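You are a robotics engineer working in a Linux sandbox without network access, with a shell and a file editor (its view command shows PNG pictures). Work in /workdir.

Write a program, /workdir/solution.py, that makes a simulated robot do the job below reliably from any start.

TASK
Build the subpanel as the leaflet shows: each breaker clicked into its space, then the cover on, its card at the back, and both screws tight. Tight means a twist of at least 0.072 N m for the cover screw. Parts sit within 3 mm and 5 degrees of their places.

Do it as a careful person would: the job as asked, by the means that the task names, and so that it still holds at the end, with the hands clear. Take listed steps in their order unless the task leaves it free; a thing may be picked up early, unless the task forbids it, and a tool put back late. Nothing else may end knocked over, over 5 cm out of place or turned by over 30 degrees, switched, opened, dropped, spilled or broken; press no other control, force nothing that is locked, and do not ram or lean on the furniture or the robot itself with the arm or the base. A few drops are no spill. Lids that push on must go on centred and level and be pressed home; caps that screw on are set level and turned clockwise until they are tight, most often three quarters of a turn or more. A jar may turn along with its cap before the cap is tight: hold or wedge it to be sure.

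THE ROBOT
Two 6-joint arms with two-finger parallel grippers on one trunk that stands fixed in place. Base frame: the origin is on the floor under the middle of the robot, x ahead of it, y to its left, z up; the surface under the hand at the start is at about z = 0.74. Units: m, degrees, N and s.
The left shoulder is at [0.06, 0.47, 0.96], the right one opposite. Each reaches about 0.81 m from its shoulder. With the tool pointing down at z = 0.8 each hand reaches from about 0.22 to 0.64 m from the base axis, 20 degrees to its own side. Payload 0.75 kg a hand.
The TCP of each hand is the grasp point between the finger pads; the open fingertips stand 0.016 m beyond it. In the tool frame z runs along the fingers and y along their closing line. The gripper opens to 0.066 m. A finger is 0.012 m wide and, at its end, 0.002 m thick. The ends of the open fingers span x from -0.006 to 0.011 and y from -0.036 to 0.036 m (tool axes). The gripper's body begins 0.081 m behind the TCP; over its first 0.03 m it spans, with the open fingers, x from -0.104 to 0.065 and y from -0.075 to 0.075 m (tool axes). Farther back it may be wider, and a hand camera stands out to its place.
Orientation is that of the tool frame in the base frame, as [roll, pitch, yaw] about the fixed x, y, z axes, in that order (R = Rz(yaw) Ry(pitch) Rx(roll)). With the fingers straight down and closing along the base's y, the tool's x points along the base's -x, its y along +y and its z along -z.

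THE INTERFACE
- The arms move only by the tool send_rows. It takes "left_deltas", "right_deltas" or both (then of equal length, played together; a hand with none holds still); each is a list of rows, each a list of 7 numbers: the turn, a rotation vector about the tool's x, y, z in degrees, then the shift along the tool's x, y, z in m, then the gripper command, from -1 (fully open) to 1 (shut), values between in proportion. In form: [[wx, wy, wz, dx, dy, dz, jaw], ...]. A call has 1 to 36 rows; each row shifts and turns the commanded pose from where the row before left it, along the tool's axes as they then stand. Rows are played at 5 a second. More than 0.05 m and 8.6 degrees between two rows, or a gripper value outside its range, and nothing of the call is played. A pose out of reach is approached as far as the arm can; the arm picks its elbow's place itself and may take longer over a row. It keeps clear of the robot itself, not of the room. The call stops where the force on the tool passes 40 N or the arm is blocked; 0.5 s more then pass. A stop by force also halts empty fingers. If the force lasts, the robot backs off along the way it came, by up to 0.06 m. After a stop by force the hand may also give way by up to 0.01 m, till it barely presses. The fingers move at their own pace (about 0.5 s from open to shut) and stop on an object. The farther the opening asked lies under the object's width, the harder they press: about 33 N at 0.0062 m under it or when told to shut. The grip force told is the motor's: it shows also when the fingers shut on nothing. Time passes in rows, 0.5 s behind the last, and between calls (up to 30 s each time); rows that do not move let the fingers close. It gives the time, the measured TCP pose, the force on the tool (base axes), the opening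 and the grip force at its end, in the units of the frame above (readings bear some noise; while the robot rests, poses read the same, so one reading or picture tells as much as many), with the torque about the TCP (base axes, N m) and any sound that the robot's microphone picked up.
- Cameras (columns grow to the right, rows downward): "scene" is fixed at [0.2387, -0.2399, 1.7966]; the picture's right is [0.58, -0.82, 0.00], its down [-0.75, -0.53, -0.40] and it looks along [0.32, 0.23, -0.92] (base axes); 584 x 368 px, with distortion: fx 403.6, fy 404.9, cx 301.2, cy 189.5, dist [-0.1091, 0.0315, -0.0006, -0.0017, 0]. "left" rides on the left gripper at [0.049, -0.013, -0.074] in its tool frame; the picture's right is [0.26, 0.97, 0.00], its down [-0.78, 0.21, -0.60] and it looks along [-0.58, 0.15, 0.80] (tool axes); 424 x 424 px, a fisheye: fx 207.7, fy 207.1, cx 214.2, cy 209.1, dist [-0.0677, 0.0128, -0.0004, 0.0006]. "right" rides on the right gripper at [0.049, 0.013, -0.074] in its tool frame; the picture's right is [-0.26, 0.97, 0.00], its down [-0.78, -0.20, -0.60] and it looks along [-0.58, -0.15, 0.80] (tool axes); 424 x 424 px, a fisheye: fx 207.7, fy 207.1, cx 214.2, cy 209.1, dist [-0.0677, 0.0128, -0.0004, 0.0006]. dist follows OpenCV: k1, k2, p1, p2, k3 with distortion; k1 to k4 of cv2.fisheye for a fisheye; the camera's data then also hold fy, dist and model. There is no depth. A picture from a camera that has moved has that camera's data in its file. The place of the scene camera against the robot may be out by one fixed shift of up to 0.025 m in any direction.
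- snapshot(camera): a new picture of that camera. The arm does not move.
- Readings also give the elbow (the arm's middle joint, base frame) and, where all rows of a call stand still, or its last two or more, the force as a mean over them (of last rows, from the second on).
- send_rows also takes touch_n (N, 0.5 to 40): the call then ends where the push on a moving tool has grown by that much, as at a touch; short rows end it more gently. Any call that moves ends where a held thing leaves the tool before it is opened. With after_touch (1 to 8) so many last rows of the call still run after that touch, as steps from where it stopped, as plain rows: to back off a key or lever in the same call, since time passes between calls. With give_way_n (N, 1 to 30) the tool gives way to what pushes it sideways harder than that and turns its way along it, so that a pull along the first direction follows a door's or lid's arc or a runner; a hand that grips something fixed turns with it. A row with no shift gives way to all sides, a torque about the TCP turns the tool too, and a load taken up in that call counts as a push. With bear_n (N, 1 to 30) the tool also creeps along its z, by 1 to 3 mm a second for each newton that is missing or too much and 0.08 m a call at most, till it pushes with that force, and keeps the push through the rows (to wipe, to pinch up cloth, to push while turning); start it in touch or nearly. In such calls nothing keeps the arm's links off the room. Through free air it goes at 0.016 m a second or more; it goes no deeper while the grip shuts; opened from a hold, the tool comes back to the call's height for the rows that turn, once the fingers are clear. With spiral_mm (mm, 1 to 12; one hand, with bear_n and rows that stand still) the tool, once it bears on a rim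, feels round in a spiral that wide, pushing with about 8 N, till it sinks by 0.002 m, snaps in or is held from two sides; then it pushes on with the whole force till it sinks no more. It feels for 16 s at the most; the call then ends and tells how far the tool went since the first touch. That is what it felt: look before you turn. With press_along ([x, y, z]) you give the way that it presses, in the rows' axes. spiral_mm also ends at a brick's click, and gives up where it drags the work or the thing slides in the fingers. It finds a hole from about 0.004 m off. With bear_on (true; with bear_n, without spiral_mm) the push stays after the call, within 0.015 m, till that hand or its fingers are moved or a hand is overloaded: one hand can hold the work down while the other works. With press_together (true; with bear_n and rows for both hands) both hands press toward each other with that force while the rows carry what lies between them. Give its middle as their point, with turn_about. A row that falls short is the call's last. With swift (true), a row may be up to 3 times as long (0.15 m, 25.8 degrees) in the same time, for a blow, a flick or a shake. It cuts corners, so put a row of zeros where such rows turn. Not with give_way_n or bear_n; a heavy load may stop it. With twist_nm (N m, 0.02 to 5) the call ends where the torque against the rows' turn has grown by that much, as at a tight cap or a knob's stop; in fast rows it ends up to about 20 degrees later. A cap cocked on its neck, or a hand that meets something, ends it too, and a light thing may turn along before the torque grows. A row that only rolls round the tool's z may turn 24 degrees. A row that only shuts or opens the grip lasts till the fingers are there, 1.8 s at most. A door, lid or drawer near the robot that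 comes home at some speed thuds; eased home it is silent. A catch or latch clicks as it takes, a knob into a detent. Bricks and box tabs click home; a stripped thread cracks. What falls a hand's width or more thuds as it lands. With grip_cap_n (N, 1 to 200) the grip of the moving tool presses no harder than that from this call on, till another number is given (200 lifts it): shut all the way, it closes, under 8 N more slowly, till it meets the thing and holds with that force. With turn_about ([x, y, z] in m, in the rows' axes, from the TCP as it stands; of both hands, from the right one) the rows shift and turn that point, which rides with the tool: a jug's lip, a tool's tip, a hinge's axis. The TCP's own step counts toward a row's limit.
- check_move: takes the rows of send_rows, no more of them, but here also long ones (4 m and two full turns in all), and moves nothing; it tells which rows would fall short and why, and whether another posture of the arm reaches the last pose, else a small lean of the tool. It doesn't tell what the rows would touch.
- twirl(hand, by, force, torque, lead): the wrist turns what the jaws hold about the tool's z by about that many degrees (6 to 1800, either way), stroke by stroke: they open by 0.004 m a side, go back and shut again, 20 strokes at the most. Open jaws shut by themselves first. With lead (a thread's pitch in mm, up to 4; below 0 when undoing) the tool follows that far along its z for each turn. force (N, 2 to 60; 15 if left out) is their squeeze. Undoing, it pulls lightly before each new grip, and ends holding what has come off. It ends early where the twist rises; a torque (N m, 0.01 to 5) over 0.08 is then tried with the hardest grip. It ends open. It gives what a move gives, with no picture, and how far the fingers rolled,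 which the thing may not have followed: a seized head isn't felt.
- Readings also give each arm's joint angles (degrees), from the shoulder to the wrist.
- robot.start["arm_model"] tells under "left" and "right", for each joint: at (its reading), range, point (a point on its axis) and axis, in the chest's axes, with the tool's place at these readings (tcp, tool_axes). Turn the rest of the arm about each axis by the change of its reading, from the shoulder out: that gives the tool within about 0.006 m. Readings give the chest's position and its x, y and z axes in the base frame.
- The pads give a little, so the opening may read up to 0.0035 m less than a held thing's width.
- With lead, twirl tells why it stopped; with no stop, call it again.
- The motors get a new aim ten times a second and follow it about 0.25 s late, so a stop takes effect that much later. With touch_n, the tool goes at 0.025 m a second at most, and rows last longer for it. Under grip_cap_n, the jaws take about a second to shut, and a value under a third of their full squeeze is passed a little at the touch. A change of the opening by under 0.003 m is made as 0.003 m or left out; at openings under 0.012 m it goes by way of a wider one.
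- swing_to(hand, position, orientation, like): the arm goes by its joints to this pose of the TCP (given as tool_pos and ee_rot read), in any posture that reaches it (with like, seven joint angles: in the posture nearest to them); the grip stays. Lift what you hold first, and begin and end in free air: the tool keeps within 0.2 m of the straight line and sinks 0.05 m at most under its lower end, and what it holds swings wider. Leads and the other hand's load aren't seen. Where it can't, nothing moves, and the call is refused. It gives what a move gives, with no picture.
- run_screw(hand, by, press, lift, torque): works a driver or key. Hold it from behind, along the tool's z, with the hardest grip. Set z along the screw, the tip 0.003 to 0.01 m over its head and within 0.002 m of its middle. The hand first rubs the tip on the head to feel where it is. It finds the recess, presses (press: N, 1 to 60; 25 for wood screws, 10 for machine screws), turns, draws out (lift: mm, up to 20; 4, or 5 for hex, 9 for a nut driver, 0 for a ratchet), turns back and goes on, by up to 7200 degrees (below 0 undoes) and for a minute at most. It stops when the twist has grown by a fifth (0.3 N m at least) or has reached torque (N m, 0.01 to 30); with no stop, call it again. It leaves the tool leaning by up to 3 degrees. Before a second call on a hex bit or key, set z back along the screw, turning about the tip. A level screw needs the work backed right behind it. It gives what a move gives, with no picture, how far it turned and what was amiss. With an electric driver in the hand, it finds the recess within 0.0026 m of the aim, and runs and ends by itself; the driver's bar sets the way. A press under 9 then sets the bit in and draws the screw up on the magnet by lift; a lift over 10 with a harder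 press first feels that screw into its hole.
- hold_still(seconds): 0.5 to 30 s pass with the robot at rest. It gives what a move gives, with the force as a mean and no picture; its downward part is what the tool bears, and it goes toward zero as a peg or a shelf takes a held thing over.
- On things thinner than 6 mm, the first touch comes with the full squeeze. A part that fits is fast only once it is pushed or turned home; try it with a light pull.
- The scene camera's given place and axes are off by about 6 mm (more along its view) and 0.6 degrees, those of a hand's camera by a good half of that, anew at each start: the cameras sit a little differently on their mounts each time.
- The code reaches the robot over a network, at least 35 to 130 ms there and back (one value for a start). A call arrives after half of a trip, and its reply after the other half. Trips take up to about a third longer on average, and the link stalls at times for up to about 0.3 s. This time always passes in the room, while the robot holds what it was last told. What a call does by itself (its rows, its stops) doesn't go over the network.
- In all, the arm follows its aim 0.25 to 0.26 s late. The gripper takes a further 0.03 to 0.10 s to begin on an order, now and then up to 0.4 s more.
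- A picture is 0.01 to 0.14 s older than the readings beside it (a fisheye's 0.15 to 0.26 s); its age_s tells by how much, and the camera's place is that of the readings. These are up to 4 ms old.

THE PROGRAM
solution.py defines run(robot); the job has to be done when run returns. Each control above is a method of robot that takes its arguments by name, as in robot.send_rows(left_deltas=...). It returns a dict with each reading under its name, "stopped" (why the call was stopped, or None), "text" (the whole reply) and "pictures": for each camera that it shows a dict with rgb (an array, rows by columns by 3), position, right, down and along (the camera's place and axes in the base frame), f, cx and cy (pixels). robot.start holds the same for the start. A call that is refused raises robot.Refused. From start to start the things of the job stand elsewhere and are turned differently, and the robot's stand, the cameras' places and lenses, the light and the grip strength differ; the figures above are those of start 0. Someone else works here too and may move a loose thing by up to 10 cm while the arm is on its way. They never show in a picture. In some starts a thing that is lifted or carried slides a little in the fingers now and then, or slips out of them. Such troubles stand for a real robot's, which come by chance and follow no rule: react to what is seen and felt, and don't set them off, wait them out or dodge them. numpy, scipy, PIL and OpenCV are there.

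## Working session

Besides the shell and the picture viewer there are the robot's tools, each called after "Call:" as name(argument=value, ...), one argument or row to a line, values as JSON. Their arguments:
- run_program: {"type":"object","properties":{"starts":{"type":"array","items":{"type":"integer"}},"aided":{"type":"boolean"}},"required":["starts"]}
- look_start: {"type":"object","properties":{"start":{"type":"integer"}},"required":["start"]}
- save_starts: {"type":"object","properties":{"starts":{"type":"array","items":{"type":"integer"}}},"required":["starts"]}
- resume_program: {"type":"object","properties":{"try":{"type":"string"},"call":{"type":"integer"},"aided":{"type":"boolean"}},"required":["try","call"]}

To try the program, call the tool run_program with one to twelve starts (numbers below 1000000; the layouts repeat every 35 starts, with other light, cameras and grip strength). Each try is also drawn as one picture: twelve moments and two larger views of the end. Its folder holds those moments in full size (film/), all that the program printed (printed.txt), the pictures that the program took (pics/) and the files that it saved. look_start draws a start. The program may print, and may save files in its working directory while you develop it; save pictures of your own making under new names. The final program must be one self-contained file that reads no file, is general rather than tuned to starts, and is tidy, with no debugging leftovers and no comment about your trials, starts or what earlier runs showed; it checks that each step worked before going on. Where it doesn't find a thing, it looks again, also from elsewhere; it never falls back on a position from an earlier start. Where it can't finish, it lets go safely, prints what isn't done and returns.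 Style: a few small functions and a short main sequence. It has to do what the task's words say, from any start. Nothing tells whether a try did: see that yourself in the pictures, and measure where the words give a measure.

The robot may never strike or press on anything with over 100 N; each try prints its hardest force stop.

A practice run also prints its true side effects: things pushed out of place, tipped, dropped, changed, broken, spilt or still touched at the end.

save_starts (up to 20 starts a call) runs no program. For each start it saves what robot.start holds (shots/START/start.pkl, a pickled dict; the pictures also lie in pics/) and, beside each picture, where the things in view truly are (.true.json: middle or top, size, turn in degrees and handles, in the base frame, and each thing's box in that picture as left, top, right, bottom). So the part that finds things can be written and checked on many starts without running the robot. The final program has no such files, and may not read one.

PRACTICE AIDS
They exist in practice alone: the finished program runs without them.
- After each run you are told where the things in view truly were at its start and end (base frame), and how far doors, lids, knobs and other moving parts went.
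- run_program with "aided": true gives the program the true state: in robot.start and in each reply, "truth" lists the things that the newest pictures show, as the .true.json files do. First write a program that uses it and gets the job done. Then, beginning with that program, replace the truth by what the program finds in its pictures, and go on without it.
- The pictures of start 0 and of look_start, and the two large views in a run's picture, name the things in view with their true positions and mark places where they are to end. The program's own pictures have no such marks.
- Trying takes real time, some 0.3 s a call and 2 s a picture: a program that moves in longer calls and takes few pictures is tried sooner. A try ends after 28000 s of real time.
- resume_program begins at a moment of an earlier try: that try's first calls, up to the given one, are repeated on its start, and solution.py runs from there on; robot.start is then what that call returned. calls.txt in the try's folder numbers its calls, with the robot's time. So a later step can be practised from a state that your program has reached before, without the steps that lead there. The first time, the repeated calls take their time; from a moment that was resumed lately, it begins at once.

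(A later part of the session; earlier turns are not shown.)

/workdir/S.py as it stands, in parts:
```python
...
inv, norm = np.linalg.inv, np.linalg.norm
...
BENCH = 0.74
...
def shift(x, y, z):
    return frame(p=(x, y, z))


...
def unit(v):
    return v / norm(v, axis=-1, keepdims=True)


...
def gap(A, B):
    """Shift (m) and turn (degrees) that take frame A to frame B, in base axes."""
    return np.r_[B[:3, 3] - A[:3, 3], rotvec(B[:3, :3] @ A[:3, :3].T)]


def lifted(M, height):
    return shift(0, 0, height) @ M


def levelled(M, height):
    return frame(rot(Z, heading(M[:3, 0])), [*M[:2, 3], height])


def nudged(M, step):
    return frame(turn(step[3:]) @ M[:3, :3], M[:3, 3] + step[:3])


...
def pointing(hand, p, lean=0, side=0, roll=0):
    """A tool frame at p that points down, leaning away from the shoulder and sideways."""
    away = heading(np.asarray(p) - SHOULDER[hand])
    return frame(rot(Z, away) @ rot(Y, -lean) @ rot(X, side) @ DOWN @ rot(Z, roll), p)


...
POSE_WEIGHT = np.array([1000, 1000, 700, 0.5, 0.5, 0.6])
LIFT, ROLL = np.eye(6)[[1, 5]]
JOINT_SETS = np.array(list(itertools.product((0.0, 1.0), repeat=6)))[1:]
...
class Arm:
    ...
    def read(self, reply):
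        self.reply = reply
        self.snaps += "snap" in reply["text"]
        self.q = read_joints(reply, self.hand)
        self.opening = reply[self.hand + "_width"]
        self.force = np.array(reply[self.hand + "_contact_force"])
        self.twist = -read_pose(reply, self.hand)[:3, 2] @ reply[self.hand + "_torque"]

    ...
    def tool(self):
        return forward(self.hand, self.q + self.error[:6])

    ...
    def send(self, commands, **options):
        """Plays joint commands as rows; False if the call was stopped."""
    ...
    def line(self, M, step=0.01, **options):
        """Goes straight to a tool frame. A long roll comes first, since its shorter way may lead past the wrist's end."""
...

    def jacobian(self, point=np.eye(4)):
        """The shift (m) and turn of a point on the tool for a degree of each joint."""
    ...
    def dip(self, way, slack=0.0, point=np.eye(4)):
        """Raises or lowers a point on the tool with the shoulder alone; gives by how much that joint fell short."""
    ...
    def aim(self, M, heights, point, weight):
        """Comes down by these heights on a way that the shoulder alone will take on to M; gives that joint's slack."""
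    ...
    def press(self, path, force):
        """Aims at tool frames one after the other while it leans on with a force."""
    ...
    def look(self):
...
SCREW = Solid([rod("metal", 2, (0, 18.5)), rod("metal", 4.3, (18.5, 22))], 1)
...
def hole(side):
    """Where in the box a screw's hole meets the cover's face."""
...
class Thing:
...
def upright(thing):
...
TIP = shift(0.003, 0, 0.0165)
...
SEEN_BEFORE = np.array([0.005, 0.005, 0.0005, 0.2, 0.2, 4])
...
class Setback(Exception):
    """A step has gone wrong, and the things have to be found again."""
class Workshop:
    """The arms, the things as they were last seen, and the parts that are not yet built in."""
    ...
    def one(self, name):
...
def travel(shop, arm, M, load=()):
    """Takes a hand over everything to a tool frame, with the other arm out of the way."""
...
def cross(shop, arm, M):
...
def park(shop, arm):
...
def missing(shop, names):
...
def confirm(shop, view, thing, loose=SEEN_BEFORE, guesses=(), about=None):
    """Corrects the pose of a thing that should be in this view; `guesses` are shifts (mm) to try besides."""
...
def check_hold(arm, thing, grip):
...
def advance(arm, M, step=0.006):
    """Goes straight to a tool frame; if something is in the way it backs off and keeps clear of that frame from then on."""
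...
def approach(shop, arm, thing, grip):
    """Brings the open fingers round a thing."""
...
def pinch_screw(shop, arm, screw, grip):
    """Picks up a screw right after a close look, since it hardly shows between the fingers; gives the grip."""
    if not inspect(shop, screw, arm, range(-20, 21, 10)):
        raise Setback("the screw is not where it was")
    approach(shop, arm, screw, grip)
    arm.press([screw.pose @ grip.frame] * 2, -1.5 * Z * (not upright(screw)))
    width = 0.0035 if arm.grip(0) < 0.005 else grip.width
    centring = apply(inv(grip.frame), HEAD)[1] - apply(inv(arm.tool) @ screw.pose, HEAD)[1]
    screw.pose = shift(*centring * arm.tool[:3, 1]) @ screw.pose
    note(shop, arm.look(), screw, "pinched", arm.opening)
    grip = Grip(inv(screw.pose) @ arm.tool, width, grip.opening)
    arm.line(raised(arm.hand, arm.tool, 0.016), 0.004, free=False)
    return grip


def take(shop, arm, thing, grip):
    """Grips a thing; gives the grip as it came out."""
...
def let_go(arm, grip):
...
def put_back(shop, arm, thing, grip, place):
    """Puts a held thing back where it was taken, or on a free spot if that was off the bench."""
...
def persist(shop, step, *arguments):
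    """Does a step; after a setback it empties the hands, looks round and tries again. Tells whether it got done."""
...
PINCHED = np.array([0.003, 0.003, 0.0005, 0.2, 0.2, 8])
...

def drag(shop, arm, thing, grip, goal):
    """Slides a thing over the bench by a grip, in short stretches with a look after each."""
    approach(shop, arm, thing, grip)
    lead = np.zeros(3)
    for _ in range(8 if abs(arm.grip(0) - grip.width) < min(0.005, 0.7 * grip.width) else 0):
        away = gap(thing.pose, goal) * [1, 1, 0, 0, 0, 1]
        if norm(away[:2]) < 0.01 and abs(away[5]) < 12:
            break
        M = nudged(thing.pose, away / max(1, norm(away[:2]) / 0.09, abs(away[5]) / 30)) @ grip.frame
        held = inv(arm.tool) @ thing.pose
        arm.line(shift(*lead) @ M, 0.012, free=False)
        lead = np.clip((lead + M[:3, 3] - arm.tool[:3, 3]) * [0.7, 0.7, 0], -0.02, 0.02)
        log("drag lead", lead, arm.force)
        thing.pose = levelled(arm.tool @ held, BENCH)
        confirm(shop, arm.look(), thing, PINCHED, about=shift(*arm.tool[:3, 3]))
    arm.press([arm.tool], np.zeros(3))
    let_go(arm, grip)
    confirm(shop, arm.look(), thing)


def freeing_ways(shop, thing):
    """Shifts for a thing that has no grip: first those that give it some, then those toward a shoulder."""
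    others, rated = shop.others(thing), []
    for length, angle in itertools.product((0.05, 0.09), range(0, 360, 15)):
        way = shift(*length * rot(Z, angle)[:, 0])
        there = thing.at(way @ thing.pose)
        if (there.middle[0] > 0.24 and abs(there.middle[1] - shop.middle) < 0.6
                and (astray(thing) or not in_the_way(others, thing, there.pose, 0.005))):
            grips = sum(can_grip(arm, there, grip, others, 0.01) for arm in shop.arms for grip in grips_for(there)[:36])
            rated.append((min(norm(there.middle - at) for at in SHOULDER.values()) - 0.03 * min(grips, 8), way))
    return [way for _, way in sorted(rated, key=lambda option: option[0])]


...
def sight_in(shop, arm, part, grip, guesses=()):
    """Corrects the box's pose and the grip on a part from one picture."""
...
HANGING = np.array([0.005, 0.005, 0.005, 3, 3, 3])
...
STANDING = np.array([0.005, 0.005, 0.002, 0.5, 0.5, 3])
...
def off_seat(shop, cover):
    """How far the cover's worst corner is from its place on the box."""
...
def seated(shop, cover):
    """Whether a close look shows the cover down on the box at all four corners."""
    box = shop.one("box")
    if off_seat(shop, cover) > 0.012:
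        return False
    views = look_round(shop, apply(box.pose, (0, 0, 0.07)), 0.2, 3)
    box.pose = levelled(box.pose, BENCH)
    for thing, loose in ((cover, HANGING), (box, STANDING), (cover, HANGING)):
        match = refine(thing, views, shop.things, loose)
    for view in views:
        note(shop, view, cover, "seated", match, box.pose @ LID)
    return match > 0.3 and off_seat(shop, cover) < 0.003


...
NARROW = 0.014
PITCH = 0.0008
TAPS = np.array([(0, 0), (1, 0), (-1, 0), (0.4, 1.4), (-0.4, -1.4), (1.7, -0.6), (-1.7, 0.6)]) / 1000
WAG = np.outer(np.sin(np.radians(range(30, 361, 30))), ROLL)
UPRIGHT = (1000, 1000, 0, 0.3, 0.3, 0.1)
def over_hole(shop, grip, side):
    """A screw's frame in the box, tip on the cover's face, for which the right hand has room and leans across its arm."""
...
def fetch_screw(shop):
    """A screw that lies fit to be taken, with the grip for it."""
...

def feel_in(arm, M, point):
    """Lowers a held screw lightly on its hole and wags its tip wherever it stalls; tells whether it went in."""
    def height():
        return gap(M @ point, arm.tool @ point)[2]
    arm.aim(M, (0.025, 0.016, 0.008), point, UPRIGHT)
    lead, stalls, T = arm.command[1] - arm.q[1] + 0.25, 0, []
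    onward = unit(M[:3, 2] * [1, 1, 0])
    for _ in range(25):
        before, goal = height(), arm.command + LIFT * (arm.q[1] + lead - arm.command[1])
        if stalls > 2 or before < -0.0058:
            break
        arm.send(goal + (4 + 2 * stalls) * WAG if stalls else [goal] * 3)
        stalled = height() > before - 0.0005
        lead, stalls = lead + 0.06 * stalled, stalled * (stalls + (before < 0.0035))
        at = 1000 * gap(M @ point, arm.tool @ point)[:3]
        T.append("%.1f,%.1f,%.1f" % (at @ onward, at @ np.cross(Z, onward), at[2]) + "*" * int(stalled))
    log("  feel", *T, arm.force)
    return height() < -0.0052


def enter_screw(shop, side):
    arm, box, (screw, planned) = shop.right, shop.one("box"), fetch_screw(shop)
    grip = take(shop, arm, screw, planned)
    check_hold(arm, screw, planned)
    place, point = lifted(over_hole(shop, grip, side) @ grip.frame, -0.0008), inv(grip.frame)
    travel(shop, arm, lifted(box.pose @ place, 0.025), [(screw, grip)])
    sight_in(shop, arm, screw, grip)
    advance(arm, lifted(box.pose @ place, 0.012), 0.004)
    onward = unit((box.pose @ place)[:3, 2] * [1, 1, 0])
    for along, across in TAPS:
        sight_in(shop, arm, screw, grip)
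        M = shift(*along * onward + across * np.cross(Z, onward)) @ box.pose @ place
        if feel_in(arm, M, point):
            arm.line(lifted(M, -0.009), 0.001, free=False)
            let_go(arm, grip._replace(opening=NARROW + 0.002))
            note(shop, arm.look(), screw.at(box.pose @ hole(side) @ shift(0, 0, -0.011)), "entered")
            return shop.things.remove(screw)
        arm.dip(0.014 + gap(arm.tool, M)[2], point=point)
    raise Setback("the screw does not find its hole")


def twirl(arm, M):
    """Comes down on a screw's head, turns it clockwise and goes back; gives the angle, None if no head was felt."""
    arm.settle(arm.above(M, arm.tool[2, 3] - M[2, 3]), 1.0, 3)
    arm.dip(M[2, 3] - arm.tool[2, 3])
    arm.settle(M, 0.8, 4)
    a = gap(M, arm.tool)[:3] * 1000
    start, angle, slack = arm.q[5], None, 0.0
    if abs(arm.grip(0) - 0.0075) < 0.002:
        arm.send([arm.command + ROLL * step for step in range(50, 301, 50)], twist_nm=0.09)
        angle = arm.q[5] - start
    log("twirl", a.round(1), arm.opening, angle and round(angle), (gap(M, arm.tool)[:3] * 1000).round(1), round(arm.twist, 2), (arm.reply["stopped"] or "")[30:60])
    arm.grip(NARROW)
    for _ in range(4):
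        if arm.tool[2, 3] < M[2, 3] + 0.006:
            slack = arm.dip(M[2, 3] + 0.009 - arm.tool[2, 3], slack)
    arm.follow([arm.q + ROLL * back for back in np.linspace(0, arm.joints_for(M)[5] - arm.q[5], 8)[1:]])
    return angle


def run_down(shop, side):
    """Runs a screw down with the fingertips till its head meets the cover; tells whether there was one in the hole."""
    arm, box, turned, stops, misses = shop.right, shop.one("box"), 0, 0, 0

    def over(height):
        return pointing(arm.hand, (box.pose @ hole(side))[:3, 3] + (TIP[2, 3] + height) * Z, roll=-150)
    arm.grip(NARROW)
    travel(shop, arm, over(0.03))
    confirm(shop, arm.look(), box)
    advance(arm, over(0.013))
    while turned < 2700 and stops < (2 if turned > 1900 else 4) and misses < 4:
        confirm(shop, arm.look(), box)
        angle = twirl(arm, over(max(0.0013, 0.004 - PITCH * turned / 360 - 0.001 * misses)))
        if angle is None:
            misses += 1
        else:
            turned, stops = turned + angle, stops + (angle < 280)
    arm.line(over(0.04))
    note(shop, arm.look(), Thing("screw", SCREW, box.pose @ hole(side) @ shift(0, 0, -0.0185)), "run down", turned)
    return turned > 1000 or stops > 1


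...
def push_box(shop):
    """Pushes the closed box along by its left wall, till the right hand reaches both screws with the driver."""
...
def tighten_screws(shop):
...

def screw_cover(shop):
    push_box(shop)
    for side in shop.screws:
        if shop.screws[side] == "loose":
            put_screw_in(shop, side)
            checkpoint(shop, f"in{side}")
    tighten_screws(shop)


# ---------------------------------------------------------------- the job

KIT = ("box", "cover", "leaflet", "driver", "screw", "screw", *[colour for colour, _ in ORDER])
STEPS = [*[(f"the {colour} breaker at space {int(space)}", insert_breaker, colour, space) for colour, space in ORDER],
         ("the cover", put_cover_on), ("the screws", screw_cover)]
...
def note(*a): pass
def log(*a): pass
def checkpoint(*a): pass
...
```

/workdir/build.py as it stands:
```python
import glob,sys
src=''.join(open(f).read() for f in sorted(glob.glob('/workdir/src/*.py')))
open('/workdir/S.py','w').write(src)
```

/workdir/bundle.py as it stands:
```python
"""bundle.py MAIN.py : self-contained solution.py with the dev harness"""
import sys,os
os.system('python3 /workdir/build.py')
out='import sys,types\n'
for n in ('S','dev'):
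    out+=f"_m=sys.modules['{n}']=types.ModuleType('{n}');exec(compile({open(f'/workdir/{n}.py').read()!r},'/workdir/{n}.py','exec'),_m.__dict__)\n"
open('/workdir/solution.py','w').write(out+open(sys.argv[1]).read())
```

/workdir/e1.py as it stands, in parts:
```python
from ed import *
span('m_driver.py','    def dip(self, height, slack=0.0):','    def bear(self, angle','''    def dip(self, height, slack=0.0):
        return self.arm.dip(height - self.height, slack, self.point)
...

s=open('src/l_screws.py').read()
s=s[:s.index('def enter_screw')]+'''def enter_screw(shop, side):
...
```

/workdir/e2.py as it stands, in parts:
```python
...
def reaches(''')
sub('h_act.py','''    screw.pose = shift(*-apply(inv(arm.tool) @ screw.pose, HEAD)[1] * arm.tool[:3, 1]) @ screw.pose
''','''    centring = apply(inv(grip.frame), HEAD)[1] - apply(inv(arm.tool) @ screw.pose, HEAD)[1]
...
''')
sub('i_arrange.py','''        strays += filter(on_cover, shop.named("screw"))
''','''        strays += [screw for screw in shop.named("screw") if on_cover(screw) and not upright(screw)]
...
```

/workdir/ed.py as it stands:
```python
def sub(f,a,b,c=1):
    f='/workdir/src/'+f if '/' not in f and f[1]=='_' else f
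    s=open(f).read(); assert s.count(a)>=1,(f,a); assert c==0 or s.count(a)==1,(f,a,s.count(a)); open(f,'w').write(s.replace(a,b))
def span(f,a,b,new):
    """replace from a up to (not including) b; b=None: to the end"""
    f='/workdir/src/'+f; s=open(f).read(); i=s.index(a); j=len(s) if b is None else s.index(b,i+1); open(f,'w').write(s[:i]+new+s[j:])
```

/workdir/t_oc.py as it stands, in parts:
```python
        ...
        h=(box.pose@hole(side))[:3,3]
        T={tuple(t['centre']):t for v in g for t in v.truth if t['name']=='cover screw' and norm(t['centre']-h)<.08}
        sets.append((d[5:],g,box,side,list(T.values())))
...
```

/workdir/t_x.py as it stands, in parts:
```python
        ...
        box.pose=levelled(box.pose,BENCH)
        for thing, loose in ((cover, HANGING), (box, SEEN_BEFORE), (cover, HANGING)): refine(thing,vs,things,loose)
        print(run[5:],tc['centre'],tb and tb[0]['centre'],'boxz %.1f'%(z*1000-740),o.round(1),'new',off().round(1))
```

```bash
cd /workdir; cat > e.py <<'E'
from ed import *
sub('b_arm.py','''        self.force = np.array(reply[self.hand + "_contact_force"])''','''        self.force = np.array(reply.get(self.hand + "_mean force", reply[self.hand + "_contact_force"]))''')
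sub('b_arm.py','LIFT, ROLL = np.eye(6)[[1, 5]]','SWING, LIFT, ROLL = np.eye(6)[[0, 1, 5]]')
sub('k_cover.py','(box, STANDING), (cover, HANGING)','(box, SEEN_BEFORE), (cover, HANGING)')
sub('k_cover.py','off_seat(shop, cover) < 0.003','off_seat(shop, cover) < 0.0035')
span('l_screws.py','TAPS = ','WAG = ','''TAPS = np.array([(0, 0), (0, 1.5), (0, -1.5), (0, 0)]) / 1000
RUBS = np.array([0, -1, -2, -3, -2, -1, 0, 1, 2, 3, 4, 3, 2, 1, 0, -1, -2, -3, -4, -2]) * 0.00055
''')
sub('l_screws.py','np.radians(range(30, 361, 30))','np.radians([*range(30, 361, 30), 0, 0, 0])')
span('l_screws.py','def feel_in','def twirl','''def feel_in(arm, M, point):
    """Lowers a held screw till it bears lightly and rubs its tip over the hole, line by line; tells whether it went in."""
    arm.aim(M, (0.025, 0.016, 0.008), point, UPRIGHT)
    J, command, start, rubs, forces, T = arm.jacobian(point), arm.command.copy(), arm.q[0], list(RUBS), [], []
    onward, side = unit(M[:3, 2] * [1, 1, 0]), np.sign(J[:2, 0] @ M[:2, 2])
    for _ in range(50):
        height = gap(M @ point, arm.tool @ point)[2]
        bearing = forces[-1] - np.median(forces[:3]) if height < 0.004 and forces else 0
        if height < -0.0042 and bearing < 2.5 or bearing > 7 or not rubs:
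            break
        if bearing < 1.8 or height < -0.0035 and bearing < 4:
            command -= LIFT * np.clip(height / 4, 0.0006, 0.0015) / J[2, 1]
        else:
            goal = start + side * rubs.pop(0) / norm(J[:2, 0])
            command[0] = goal + 0.2 * np.sign(goal - arm.q[0]) + arm.bias[0]
        arm.send(command + (10 if height > -0.003 else 6) * WAG)
        forces.append(arm.force[2])
        at = 1000 * gap(M @ point, arm.tool @ point)[:3]
        T.append("%.1f,%.1f,%.1f/%.1f" % (at @ onward, at @ np.cross(Z, onward), at[2], forces[-1]))
    log("  feel", *T, len(rubs))
    return height < -0.0042 and bearing < 2.5


def enter_screw(shop, side):
    arm, box, (screw, planned) = shop.right, shop.one("box"), fetch_screw(shop)
    grip = take(shop, arm, screw, planned)
    check_hold(arm, screw, planned)
    place, point = lifted(over_hole(shop, grip, side) @ grip.frame, -0.0022), inv(grip.frame)
    travel(shop, arm, lifted(box.pose @ place, 0.027), [(screw, grip)])
    sight_in(shop, arm, screw, grip)
    advance(arm, lifted(box.pose @ place, 0.014), 0.004)
    onward = unit((box.pose @ place)[:3, 2] * [1, 1, 0])
    for along, across in TAPS:
        sight_in(shop, arm, screw, grip)
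        M = shift(*along * onward + across * np.cross(Z, onward)) @ box.pose @ place
        if feel_in(arm, M, point):
            arm.line(lifted(M, -0.0075), 0.001, free=False)
            let_go(arm, grip._replace(opening=NARROW + 0.002))
            note(shop, arm.look(), screw.at(box.pose @ hole(side) @ shift(0, 0, -0.011)), "entered")
            return shop.things.remove(screw)
        arm.dip(0.016 + gap(arm.tool, M)[2], point=point)
    raise Setback("the screw does not find its hole")


''')
span('l_screws.py','def run_down',None,'''def run_down(shop, side, turned, enough):
    """Turns a screw on with the fingertips, at most till its head meets the cover; tells whether there was one in the hole."""
    arm, box, stops, misses = shop.right, shop.one("box"), 0, 0

    def over(height):
        return pointing(arm.hand, (box.pose @ hole(side))[:3, 3] + (TIP[2, 3] + height) * Z, roll=-150)
    arm.grip(NARROW)
    travel(shop, arm, over(0.03))
    confirm(shop, arm.look(), box)
    advance(arm, over(0.013))
    while turned < enough and stops < (2 if turned > 1900 else 4) and misses < 4:
        confirm(shop, arm.look(), box)
        angle = twirl(arm, over(max(0.0013, 0.004 - PITCH * turned / 360 - 0.001 * misses)))
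        if angle is None:
            misses += 1
        else:
            turned, stops = turned + angle, stops + (angle < 280)
    arm.line(over(0.04))
    note(shop, arm.look(), Thing("screw", SCREW, box.pose @ hole(side) @ shift(0, 0, -0.0185)), "run down", turned)
    return turned > STARTED or stops > 1


def start_screw(shop, side):
    """Gets a screw into one hole and a few turns down. One that is seen nowhere may stand in the hole already."""
    if not (missing(shop, ["screw"]) and run_down(shop, side, 0, STARTED)):
        enter_screw(shop, side)
        if not run_down(shop, side, 0, STARTED):
            raise Setback("the screw is not in its hole")
    shop.screws[side] = "started"
    shop.kit.remove(next(part for part in shop.kit if part.name == "screw"))
''')
sub('l_screws.py','PITCH = 0.0008\n','PITCH = 0.0008\nSTARTED, DOWN_AT = 800, 2700\n')
span('m_driver.py','def screw_cover',None,'''def screw_cover(shop):
    push_box(shop)
    for side in shop.screws:
        if shop.screws[side] == "loose":
            start_screw(shop, side)
            checkpoint(shop, f"in{side}")
    for side in reversed(shop.screws):
        if shop.screws[side] == "started":
            run_down(shop, side, STARTED, DOWN_AT)
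            shop.screws[side] = "down"
    checkpoint(shop, "down")
    tighten_screws(shop)
''')
sub('h_act.py','''    screw.pose = shift(*centring * arm.tool[:3, 1]) @ screw.pose
''','''    rise = gap(screw.pose @ grip.frame, arm.tool)[2] * (not upright(screw))
    screw.pose = shift(*centring * arm.tool[:3, 1] + rise * Z) @ screw.pose
''')
span('i_arrange.py','def drag','def freeing_ways','''def drag(shop, arm, thing, grip, goal):
    """Slides a thing over the bench by a grip, in short stretches with a look after each."""
    approach(shop, arm, thing, grip)
    lead = np.zeros(3)
    try:
        for _ in range(8 if abs(arm.grip(0) - grip.width) < min(0.005, 0.7 * grip.width) else 0):
            away = gap(thing.pose, goal) * [1, 1, 0, 0, 0, 1]
            if norm(away[:2]) < 0.01 and abs(away[5]) < 12:
                break
            M = nudged(thing.pose, away / max(1, norm(away[:2]) / 0.09, abs(away[5]) / 30)) @ grip.frame
            held = inv(arm.tool) @ thing.pose
            arm.line(shift(*lead) @ M, 0.012, free=False)
            lead = np.clip((lead + M[:3, 3] - arm.tool[:3, 3]) * [0.7, 0.7, 0], -0.02, 0.02)
            log("drag lead", lead, arm.force)
            thing.pose = levelled(arm.tool @ held, BENCH)
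            confirm(shop, arm.look(), thing, PINCHED, about=shift(*arm.tool[:3, 3]))
    finally:
        arm.press([arm.tool], np.zeros(3))
        let_go(arm, grip)
    confirm(shop, arm.look(), thing)


''')
E
python3 e.py; cat > m_tap.py <<'E'
import S,dev,os
from dev import *
def trial(shop,side):
    arm, box, (screw, planned) = shop.right, shop.one("box"), fetch_screw(shop)
    grip = take(shop, arm, screw, planned)
    check_hold(arm, screw, planned)
    place, point = lifted(over_hole(shop, grip, side) @ grip.frame, -0.0022), inv(grip.frame)
    travel(shop, arm, lifted(box.pose @ place, 0.027), [(screw, grip)])
    sight_in(shop, arm, screw, grip)
    advance(arm, lifted(box.pose @ place, 0.014), 0.004)
    onward = unit((box.pose @ place)[:3, 2] * [1, 1, 0])
    for k,(along, across) in enumerate(TAPS):
        sight_in(shop, arm, screw, grip)
        M = shift(*along * onward + across * np.cross(Z, onward)) @ box.pose @ place
        n=dev.R.n;ok=feel_in(arm, M, point)
        if ok: arm.line(lifted(M, -0.0075), 0.001, free=False)
        v=arm.look();t=[t for t in dev.R.truth if t['name']=='cover screw' and t['centre'][2]>.8]
        log('TRIAL',side,k,ok,'calls',dev.R.n-n,'z',round(1000*gap(M,arm.tool)[2],1),'true',[(x['tilt'],round(x['centre'][2]*1000)) for x in t],arm.opening)
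        note(shop,v,screw.at(arm.tool@point),'trial')
        if ok: 
            arm.line(lifted(M,.02),.002,free=False);break
        arm.dip(0.016 + gap(arm.tool, M)[2], point=point)
    put_back(shop,arm,*arm.holding)
feel=S.feel_in
def feel2(arm,M,point):
    ok=feel(arm,M,point);arm.look()
    log('REAL',ok,[(x['tilt'],round(x['centre'][2]*1000)) for x in dev.R.truth if x['name']=='cover screw' and x['centre'][2]>.8]);return ok
@guarded
def run(robot):
    dev.CAP=1150;S.TRIES=4
    shop=Workshop(robot,KIT)
    if persist(shop,put_cover_on) and persist(shop,push_box):
        checkpoint(shop,'pushed')
        if dev.R.n<400: persist(shop,trial,-1)
        S.feel_in=feel2
        print('done',persist(shop,screw_cover))
        for arm in shop.arms: park(shop,arm)
E
python3 bundle.py m_tap.py; OMP_NUM_THREADS=1 python3 -c "import S"; grep -n "\.force" src/*.py | grep -v "log(\|note("
```

```text
src/b_arm.py:57:        self.force = np.array(reply.get(self.hand + "_mean force", reply[self.hand + "_contact_force"]))
src/l_screws.py:65:        forces.append(arm.force[2])
```

```bash
cd /workdir; python3 - <<'E'
from ed import *
sub('l_screws.py','forces[-1] - np.median(forces[:3]) if','forces[-1] - min(np.median(forces[:3]), 3) if')
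E
python3 bundle.py m_tap.py
```

```text
(no output)
```

Call:
run_program(
  starts=[49,54,55,100,79,80,85,87,88,91,99,38],
  aided=true,
)

```text
start 49: the program ran to its end; ended at 2596 s after 1150 calls; force stops 0; side effects: none; picture: runs/051_start49/film.png
truly, at the start (base frame, m): panel cover middle [0.728, 0.271, 0.756], turned 120.0 degrees; double breaker middle [0.613, -0.309, 0.765], turned -10.0 degrees; single breaker middle [0.524, 0.134, 0.752], turned 161.0 degrees; single breaker middle [0.424, -0.26, 0.752], turned -22.0 degrees; single breaker middle [0.388, 0.065, 0.782], turned -51.0 degrees; single breaker middle [0.463, -0.37, 0.752], turned -173.0 degrees; single breaker middle [0.499, 0.286, 0.752], turned -89.0 degrees; single breaker middle [0.381, -0.515, 0.752], turned 98.0 degrees; cover screw middle [0.534, -0.433, 0.743], turned 148.0 degrees; cover screw middle [0.571, -0.392, 0.743], turned -75.0 degrees; panel screwdriver middle [0.433, -0.091, 0.755], turned -58.0 degrees
truly, at the end (base frame, m): panel cover middle [0.305, -0.186, 0.821], turned -92.0 degrees; double breaker middle [0.613, -0.309, 0.765], turned -10.0 degrees; single breaker middle [0.466, 0.202, 0.782], turned 45.0 degrees; single breaker middle [0.486, -0.238, 0.782], turned 60.0 degrees; single breaker middle [0.506, -0.496, 0.782], turned -30.0 degrees; single breaker middle [0.463, -0.37, 0.752], turned -173.0 degrees; single breaker middle [0.364, 0.321, 0.782], turned -15.0 degrees; single breaker middle [0.381, -0.515, 0.752], turned 98.0 degrees; cover screw middle [0.31, -0.063, 0.809], turned -62.0 degrees; cover screw middle [0.301, -0.307, 0.809], turned -95.0 degrees; subpanel box middle [0.306, -0.185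, 0.777], turned -92.0 degrees; panel screwdriver middle [0.264, -0.575, 0.755], turned 119.0 degrees; cover screw holder middle [0.65, -0.43, 0.749], turned -90.0 degrees
EXC RuntimeError('call cap')
calls 1151 t 2596 cpu 92

start 54: the program ran to its end; ended at 2586 s after 1150 calls; force stops 1, the hardest at 48 N; side effects: none; picture: runs/051_start54/film.png
truly, at the start (base frame, m): panel cover middle [0.613, 0.196, 0.756], turned -65.0 degrees; double breaker middle [0.662, -0.371, 0.765], turned 144.0 degrees; single breaker middle [0.349, -0.021, 0.752], turned -89.0 degrees; single breaker middle [0.46, -0.342, 0.752], turned -92.0 degrees; single breaker middle [0.384, 0.082, 0.752], turned 115.0 degrees; single breaker middle [0.492, -0.416, 0.782], turned -90.0 degrees; single breaker middle [0.386, 0.217, 0.752], turned 179.0 degrees; single breaker middle [0.479, -0.529, 0.752], turned -151.0 degrees; panel screwdriver middle [0.435, -0.147, 0.755], turned -89.0 degrees; subpanel box middle [0.57, -0.15, 0.777], turned -90.0 degrees
truly, at the end (base frame, m): panel cover middle [0.311, -0.172, 0.821], turned -94.0 degrees; double breaker middle [0.662, -0.371, 0.765], turned 144.0 degrees; single breaker middle [0.481, -0.158, 0.782], turned -75.0 degrees; single breaker middle [0.46, -0.342, 0.752], turned -92.0 degrees; single breaker middle [0.321, -0.501, 0.782], turned -30.0 degrees; single breaker middle [0.492, -0.416, 0.782], turned -90.0 degrees; single breaker middle [0.441, 0.241, 0.782], turned 45.0 degrees; single breaker middle [0.479, -0.529, 0.752], turned -151.0 degrees; cover screw middle [0.296, -0.28, 0.818], turned 168.0 degrees; subpanel box middle [0.312, -0.171, 0.777], turned -94.0 degrees
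EXC RuntimeError('call cap')
calls 1151 t 2586 cpu 140

start 55: the program ran to its end; ended at 2593 s after 1150 calls; force stops 0; side effects: sub driver is still touched; picture: runs/051_start55/film.png
truly, at the start (base frame, m): panel cover middle [0.647, 0.319, 0.756], turned -92.0 degrees; double breaker middle [0.662, -0.231, 0.765], turned -180.0 degrees; single breaker middle [0.415, 0.198, 0.752], turned -105.0 degrees; single breaker middle [0.469, -0.204, 0.752], turned 144.0 degrees; single breaker middle [0.499, 0.324, 0.752], turned -160.0 degrees; single breaker middle [0.419, -0.282, 0.782], turned -100.0 degrees; single breaker middle [0.381, 0.388, 0.752], turned 109.0 degrees; single breaker middle [0.533, -0.324, 0.752], turned -4.0 degrees; cover screw holder middle [0.6, -0.33, 0.749], turned -90.0 degrees; panel screwdriver middle [0.424, -0.024, 0.755], turned -77.0 degrees
truly, at the end (base frame, m): panel cover middle [0.33, -0.178, 0.821], turned -83.0 degrees; double breaker middle [0.662, -0.231, 0.765], turned -180.0 degrees; single breaker middle [0.465, -0.499, 0.782], turned -30.0 degrees; single breaker middle [0.485, -0.079, 0.752], turned 123.0 degrees; single breaker middle [0.503, -0.212, 0.782], turned -140.0 degrees; single breaker middle [0.381, 0.388, 0.752], turned 109.0 degrees; single breaker middle [0.533, -0.324, 0.752], turned -4.0 degrees; cover screw middle [0.314, -0.057, 0.809], turned -43.0 degrees; panel screwdriver middle [0.471, -0.106, 0.875], turned 47.0 degrees; subpanel box middle [0.329, -0.178, 0.777], turned -83.0 degrees; cover screw holder middle [0.6, -0.33, 0.749], turned -90.0 degrees; leaflet middle [0.854, -0.016, 0.873], turned -91.0 degrees
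EXC RuntimeError('call cap')
calls 1151 t 2593 cpu 77

start 100: the program ran to its end; ended at 2524 s after 1150 calls; force stops 1, the hardest at 42 N; side effects: sub driver is still touched; picture: runs/051_start100/film.png
truly, at the start (base frame, m): panel cover middle [0.662, 0.391, 0.756], turned -78.0 degrees; double breaker middle [0.636, -0.172, 0.765], turned -100.0 degrees; single breaker middle [0.487, 0.248, 0.782], turned -63.0 degrees; single breaker middle [0.503, -0.149, 0.752], turned 96.0 degrees; single breaker middle [0.346, 0.228, 0.752], turned 153.0 degrees; single breaker middle [0.293, -0.124, 0.752], turned -95.0 degrees; single breaker middle [0.401, 0.364, 0.752], turned -26.0 degrees; single breaker middle [0.396, -0.296, 0.752], turned 2.0 degrees; cover screw middle [0.418, -0.205, 0.743], turned -155.0 degrees; panel screwdriver middle [0.418, -0.003, 0.755], turned -92.0 degrees; subpanel box middle [0.57, 0.05, 0.777], turned -90.0 degrees; cover screw holder middle [0.6, -0.28, 0.749], turned -90.0 degrees
truly, at the end (base frame, m): panel cover middle [0.317, -0.179, 0.821], turned -86.0 degrees; double breaker middle [0.636, -0.172, 0.765], turned -100.0 degrees; single breaker middle [0.457, -0.056, 0.782], turned -75.0 degrees; single breaker middle [0.497, -0.315, 0.782], turned 105.0 degrees; single breaker middle [0.397, 0.224, 0.782], turned 45.0 degrees; single breaker middle [0.493, -0.186, 0.752], turned -5.0 degrees; single breaker middle [0.376, 0.362, 0.752], turned 120.0 degrees; single breaker middle [0.522, -0.416, 0.782], turned -90.0 degrees; cover screw middle [0.327, -0.3, 0.809], turned -122.0 degrees; panel screwdriver middle [0.312, -0.511, 0.962], turned 150.0 degrees; subpanel box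 middle [0.317, -0.179, 0.777], turned -85.0 degrees; cover screw holder middle [0.6, -0.28, 0.749], turned -90.0 degrees; leaflet middle [0.837, -0.021, 0.873], turned -95.0 degrees
EXC RuntimeError('call cap')
calls 1151 t 2524 cpu 77

start 79: the program ran to its end; ended at 2239 s after 1057 calls; force stops 1, the hardest at 40 N; side effects: none; picture: runs/051_start79/film.png
truly, at the start (base frame, m): panel cover middle [0.72, 0.277, 0.756], turned 103.0 degrees; double breaker middle [0.613, -0.316, 0.765], turned 175.0 degrees; single breaker middle [0.465, 0.123, 0.752], turned 179.0 degrees; single breaker middle [0.307, -0.146, 0.752], turned 20.0 degrees; single breaker middle [0.552, 0.222, 0.782], turned -81.0 degrees; single breaker middle [0.317, -0.344, 0.752], turned 9.0 degrees; single breaker middle [0.357, 0.271, 0.752], turned 122.0 degrees; single breaker middle [0.364, -0.507, 0.752], turned -15.0 degrees; cover screw middle [0.503, -0.297, 0.743], turned -96.0 degrees; cover screw middle [0.618, -0.546, 0.743], turned -69.0 degrees; panel screwdriver middle [0.403, -0.065, 0.755], turned -94.0 degrees; subpanel box middle [0.57, -0.1, 0.777], turned -90.0 degrees
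truly, at the end (base frame, m): panel cover middle [0.315, -0.177, 0.821], turned -94.0 degrees; double breaker middle [0.613, -0.316, 0.765], turned 175.0 degrees; single breaker middle [0.461, 0.178, 0.782], turned -165.0 degrees; single breaker middle [0.481, -0.402, 0.782], turned -75.0 degrees; single breaker middle [0.5, -0.101, 0.782], turned -45.0 degrees; single breaker middle [0.501, -0.502, 0.752], turned 44.0 degrees; single breaker middle [0.357, 0.271, 0.752], turned 122.0 degrees; single breaker middle [0.364, -0.507, 0.752], turned -15.0 degrees; cover screw middle [0.324, -0.055, 0.809], turned -86.0 degrees; cover screw middle [0.308, -0.298, 0.809], turned -81.0 degrees; panel screwdriver middle [0.249, -0.574, 0.755], turned 119.0 degrees; cover screw holder middle [0.6, -0.43, 0.749], turned -90.0 degrees; subpanel box middle [0.316, -0.176, 0.777], turned -94.0 degrees
done True
calls 1057 t 2239 cpu 77

start 80: the program ran to its end; ended at 1948 s after 900 calls; force stops 0; side effects: none; picture: runs/051_start80/film.png
truly, at the start (base frame, m): panel cover middle [0.653, 0.235, 0.756], turned -93.0 degrees; double breaker middle [0.657, -0.304, 0.765], turned -128.0 degrees; single breaker middle [0.495, 0.086, 0.752], turned 102.0 degrees; single breaker middle [0.535, -0.326, 0.752], turned 114.0 degrees; single breaker middle [0.385, 0.149, 0.752], turned 20.0 degrees; single breaker middle [0.389, -0.309, 0.752], turned 24.0 degrees; single breaker middle [0.462, 0.334, 0.752], turned 73.0 degrees; single breaker middle [0.397, -0.52, 0.752], turned -75.0 degrees; cover screw middle [0.476, -0.471, 0.743], turned -149.0 degrees; cover screw middle [0.568, -0.511, 0.743], turned -7.0 degrees; panel screwdriver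 middle [0.398, -0.133, 0.755], turned -106.0 degrees; subpanel box middle [0.57, -0.1, 0.777], turned -90.0 degrees
truly, at the end (base frame, m): panel cover middle [0.318, -0.182, 0.821], turned -94.0 degrees; double breaker middle [0.657, -0.304, 0.765], turned -128.0 degrees; single breaker middle [0.499, -0.1, 0.782], turned 105.0 degrees; single breaker middle [0.535, -0.326, 0.752], turned 114.0 degrees; single breaker middle [0.256, 0.259, 0.782], turned -45.0 degrees; single breaker middle [0.462, -0.42, 0.782], turned -75.0 degrees; single breaker middle [0.397, -0.52, 0.752], turned -75.0 degrees; cover screw middle [0.308, -0.302, 0.809], turned 165.0 degrees; panel screwdriver middle [0.279, -0.573, 0.755], turned 133.0 degrees; cover screw holder middle [0.6, -0.43, 0.749], turned -90.0 degrees; subpanel box middle [0.317, -0.181, 0.777], turned -94.0 degrees
done True
calls 900 t 1948 cpu 60

start 85: the program ran to its end; ended at 2488 s after 1150 calls; force stops 0; side effects: sub screw1 is still touched; picture: runs/051_start85/film.png
truly, at the start (base frame, m): panel cover middle [0.69, 0.241, 0.756], turned -93.0 degrees; double breaker middle [0.644, -0.302, 0.765], turned 178.0 degrees; single breaker middle [0.314, -0.004, 0.752], turned -120.0 degrees; single breaker middle [0.391, -0.237, 0.782], turned -83.0 degrees; single breaker middle [0.518, 0.129, 0.752], turned -44.0 degrees; single breaker middle [0.416, -0.336, 0.782], turned -102.0 degrees; single breaker middle [0.387, 0.159, 0.752], turned 44.0 degrees; single breaker middle [0.459, -0.487, 0.752], turned -64.0 degrees; cover screw middle [0.53, -0.389, 0.743], turned 54.0 degrees; panel screwdriver middle [0.408, -0.1, 0.755], turned -91.0 degrees; subpanel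 box middle [0.57, -0.1, 0.777], turned -90.0 degrees
truly, at the end (base frame, m): panel cover middle [0.319, -0.173, 0.821], turned -93.0 degrees; double breaker middle [0.644, -0.302, 0.765], turned 178.0 degrees; single breaker middle [0.547, -0.578, 0.782], turned -135.0 degrees; single breaker middle [0.324, -0.5, 0.782], turned 180.0 degrees; single breaker middle [0.402, 0.321, 0.782], turned 164.0 degrees; single breaker middle [0.462, -0.339, 0.782], turned -165.0 degrees; single breaker middle [0.5, -0.099, 0.782], turned 16.0 degrees; single breaker middle [0.459, -0.487, 0.752], turned -64.0 degrees; cover screw middle [0.326, -0.051, 0.809], turned 43.0 degrees; subpanel box middle [0.319, -0.173, 0.777], turned -93.0 degrees
EXC RuntimeError('call cap')
calls 1151 t 2488 cpu 120

start 87: the program ran to its end; ended at 2519 s after 1150 calls; force stops 0; side effects: sub driver is still touched; picture: runs/051_start87/film.png
truly, at the start (base frame, m): panel cover middle [0.715, 0.246, 0.756], turned -11.0 degrees; double breaker middle [0.651, -0.267, 0.765], turned -111.0 degrees; single breaker middle [0.296, 0.061, 0.752], turned -169.0 degrees; single breaker middle [0.346, -0.12, 0.752], turned -60.0 degrees; single breaker middle [0.513, 0.195, 0.752], turned -178.0 degrees; single breaker middle [0.412, -0.333, 0.752], turned 154.0 degrees; single breaker middle [0.475, 0.301, 0.752], turned -103.0 degrees; single breaker middle [0.329, -0.465, 0.752], turned 167.0 degrees; panel screwdriver middle [0.435, -0.123, 0.755], turned -92.0 degrees; subpanel box middle [0.57, -0.05, 0.777], turned -90.0 degrees
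truly, at the end (base frame, m): panel cover middle [0.319, -0.187, 0.821], turned -93.0 degrees; double breaker middle [0.651, -0.267, 0.765], turned -111.0 degrees; single breaker middle [0.483, -0.084, 0.782], turned 14.0 degrees; single breaker middle [0.479, -0.465, 0.782], turned -76.0 degrees; single breaker middle [0.486, 0.475, 0.782], turned 104.0 degrees; single breaker middle [0.48, -0.264, 0.782], turned -61.0 degrees; single breaker middle [0.325, 0.316, 0.782], turned -31.0 degrees; single breaker middle [0.56, -0.565, 0.782], turned -137.0 degrees; cover screw middle [0.313, -0.308, 0.809], turned 21.0 degrees; panel screwdriver middle [0.307, -0.363, 0.89], turned 160.0 degrees; subpanel box middle [0.319, -0.186, 0.777], turned -93.0 degrees; cover screw holder middle [0.6, -0.38, 0.749], turned -90.0 degrees
EXC RuntimeError('call cap')
calls 1151 t 2519 cpu 92

start 88: the program ran to its end; ended at 2234 s after 1024 calls; force stops 0; side effects: none; picture: runs/051_start88/film.png
truly, at the start (base frame, m): panel cover middle [0.627, 0.263, 0.756], turned -85.0 degrees; double breaker middle [0.671, -0.256, 0.765], turned -29.0 degrees; single breaker middle [0.343, 0.077, 0.752], turned -37.0 degrees; single breaker middle [0.533, -0.252, 0.752], turned -17.0 degrees; single breaker middle [0.403, 0.198, 0.782], turned -113.0 degrees; single breaker middle [0.43, -0.266, 0.752], turned 84.0 degrees; single breaker middle [0.381, 0.306, 0.752], turned -23.0 degrees; single breaker middle [0.465, -0.429, 0.752], turned -18.0 degrees; panel screwdriver middle [0.455, -0.038, 0.755], turned -90.0 degrees; subpanel box middle [0.57, -0.05, 0.777], turned -90.0 degrees; cover screw holder middle [0.6, -0.38, 0.749], turned -90.0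 degrees
truly, at the end (base frame, m): panel cover middle [0.317, -0.172, 0.821], turned -92.0 degrees; double breaker middle [0.671, -0.256, 0.765], turned -29.0 degrees; single breaker middle [0.498, -0.096, 0.782], turned -76.0 degrees; single breaker middle [0.379, -0.536, 0.782], turned 45.0 degrees; single breaker middle [0.56, -0.197, 0.782], turned -180.0 degrees; single breaker middle [0.498, -0.321, 0.782], turned 120.0 degrees; single breaker middle [0.381, 0.306, 0.752], turned -23.0 degrees; single breaker middle [0.465, -0.429, 0.752], turned -18.0 degrees; cover screw middle [0.321, -0.051, 0.809], turned -60.0 degrees; cover screw middle [0.311, -0.295, 0.809], turned -102.0 degrees; panel screwdriver middle [0.278, -0.574, 0.755], turned 89.0 degrees; cover screw holder middle [0.6, -0.38, 0.749], turned -90.0 degrees; subpanel box middle [0.316, -0.173, 0.777], turned -92.0 degrees
done True
calls 1024 t 2234 cpu 46

start 91: the program ran to its end; ended at 2250 s after 1074 calls; force stops 1, the hardest at 40 N; side effects: none; picture: runs/051_start91/film.png
truly, at the start (base frame, m): panel cover middle [0.684, 0.367, 0.756], turned -3.0 degrees; double breaker middle [0.688, -0.289, 0.765], turned 31.0 degrees; single breaker middle [0.538, 0.173, 0.752], turned -148.0 degrees; single breaker middle [0.564, -0.252, 0.752], turned -77.0 degrees; single breaker middle [0.387, 0.145, 0.752], turned -156.0 degrees; single breaker middle [0.381, -0.313, 0.752], turned -153.0 degrees; single breaker middle [0.377, 0.392, 0.752], turned 0.0 degrees; single breaker middle [0.443, -0.482, 0.752], turned 154.0 degrees; cover screw middle [0.552, -0.366, 0.76], turned -82.0 degrees; cover screw holder middle [0.555, -0.385, 0.749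], turned -82.0 degrees
truly, at the end (base frame, m): panel cover middle [0.333, -0.176, 0.821], turned -84.0 degrees; double breaker middle [0.688, -0.289, 0.765], turned 31.0 degrees; single breaker middle [0.506, 0.122, 0.752], turned -90.0 degrees; single breaker middle [0.548, -0.576, 0.782], turned -136.0 degrees; single breaker middle [0.482, -0.077, 0.782], turned 105.0 degrees; single breaker middle [0.508, -0.259, 0.782], turned -106.0 degrees; single breaker middle [0.325, 0.382, 0.752], turned -91.0 degrees; single breaker middle [0.446, -0.496, 0.782], turned 45.0 degrees; cover screw middle [0.345, -0.298, 0.809], turned -109.0 degrees; cover screw middle [0.319, -0.055, 0.809], turned -64.0 degrees; panel screwdriver middle [0.28, -0.571, 0.755], turned 134.0 degrees; cover screw holder middle [0.555, -0.385, 0.749], turned -82.0 degrees; subpanel box middle [0.332, -0.177, 0.777], turned -84.0 degrees
done True
calls 1074 t 2250 cpu 79

start 99: the program ran to its end; ended at 2552 s after 1150 calls; force stops 0; side effects: sub driver is still touched; picture: runs/051_start99/film.png
truly, at the start (base frame, m): panel cover middle [0.609, 0.384, 0.756], turned -101.0 degrees; double breaker middle [0.649, -0.234, 0.765], turned 179.0 degrees; single breaker middle [0.413, 0.145, 0.782], turned -95.0 degrees; single breaker middle [0.536, -0.212, 0.752], turned -100.0 degrees; single breaker middle [0.322, 0.167, 0.752], turned 15.0 degrees; single breaker middle [0.475, -0.295, 0.752], turned 45.0 degrees; single breaker middle [0.394, 0.336, 0.752], turned -7.0 degrees; single breaker middle [0.306, -0.199, 0.752], turned -134.0 degrees; cover screw middle [0.578, -0.33, 0.743], turned 179.0 degrees; panel screwdriver middle [0.407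, -0.017, 0.755], turned -84.0 degrees; subpanel box middle [0.57, 0.0, 0.777], turned -90.0 degrees
truly, at the end (base frame, m): panel cover middle [0.317, -0.188, 0.821], turned -83.0 degrees; double breaker middle [0.649, -0.234, 0.765], turned 179.0 degrees; single breaker middle [0.434, -0.519, 0.782], turned 15.0 degrees; single breaker middle [0.497, -0.44, 0.782], turned -106.0 degrees; single breaker middle [0.414, 0.2, 0.752], turned -136.0 degrees; single breaker middle [0.475, -0.295, 0.752], turned 45.0 degrees; single breaker middle [0.394, 0.336, 0.752], turned -7.0 degrees; single breaker middle [0.487, -0.123, 0.752], turned 110.0 degrees; cover screw middle [0.331, -0.309, 0.809], turned -61.0 degrees; panel screwdriver middle [0.308, -0.517, 0.961], turned -170.0 degrees; subpanel box middle [0.318, -0.187, 0.777], turned -83.0 degrees
EXC RuntimeError('call cap')
calls 1151 t 2552 cpu 76

start 38: the program ran to its end; ended at 2435 s after 1150 calls; force stops 0; side effects: none; picture: runs/051_start38/film.png
truly, at the start (base frame, m): panel cover middle [0.741, 0.255, 0.756], turned -93.0 degrees; double breaker middle [0.613, -0.279, 0.765], turned -103.0 degrees; single breaker middle [0.351, 0.072, 0.752], turned 170.0 degrees; single breaker middle [0.318, -0.172, 0.752], turned 159.0 degrees; single breaker middle [0.577, 0.188, 0.752], turned 107.0 degrees; single breaker middle [0.449, -0.383, 0.752], turned -173.0 degrees; single breaker middle [0.4, 0.312, 0.752], turned 80.0 degrees; single breaker middle [0.437, -0.539, 0.752], turned -62.0 degrees; panel screwdriver middle [0.417, -0.093, 0.755], turned -91.0 degrees; subpanel box middle [0.57, -0.1, 0.777], turned -90.0 degrees
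truly, at the end (base frame, m): panel cover middle [0.74, 0.255, 0.756], turned -93.0 degrees; double breaker middle [0.607, -0.289, 0.765], turned -87.0 degrees; single breaker middle [0.362, 0.177, 0.782], turned -120.0 degrees; single breaker middle [0.32, -0.341, 0.782], turned 60.0 degrees; single breaker middle [0.502, 0.417, 0.752], turned 44.0 degrees; single breaker middle [0.42, -0.4, 0.782], turned -30.0 degrees; single breaker middle [0.4, 0.312, 0.752], turned 80.0 degrees; single breaker middle [0.437, -0.539, 0.752], turned -62.0 degrees; panel screwdriver middle [0.274, -0.571, 0.755], turned 135.0 degrees; subpanel box middle [0.319, -0.091, 0.777], turned -94.0 degrees; electrical tape roll middle [0.89, 0.35, 0.75], turned -90.0 degrees; cover screw holder middle [0.66, -0.457, 0.749], turned -102.0 degrees
EXC RuntimeError('call cap')
calls 1151 t 2435 cpu 158
```

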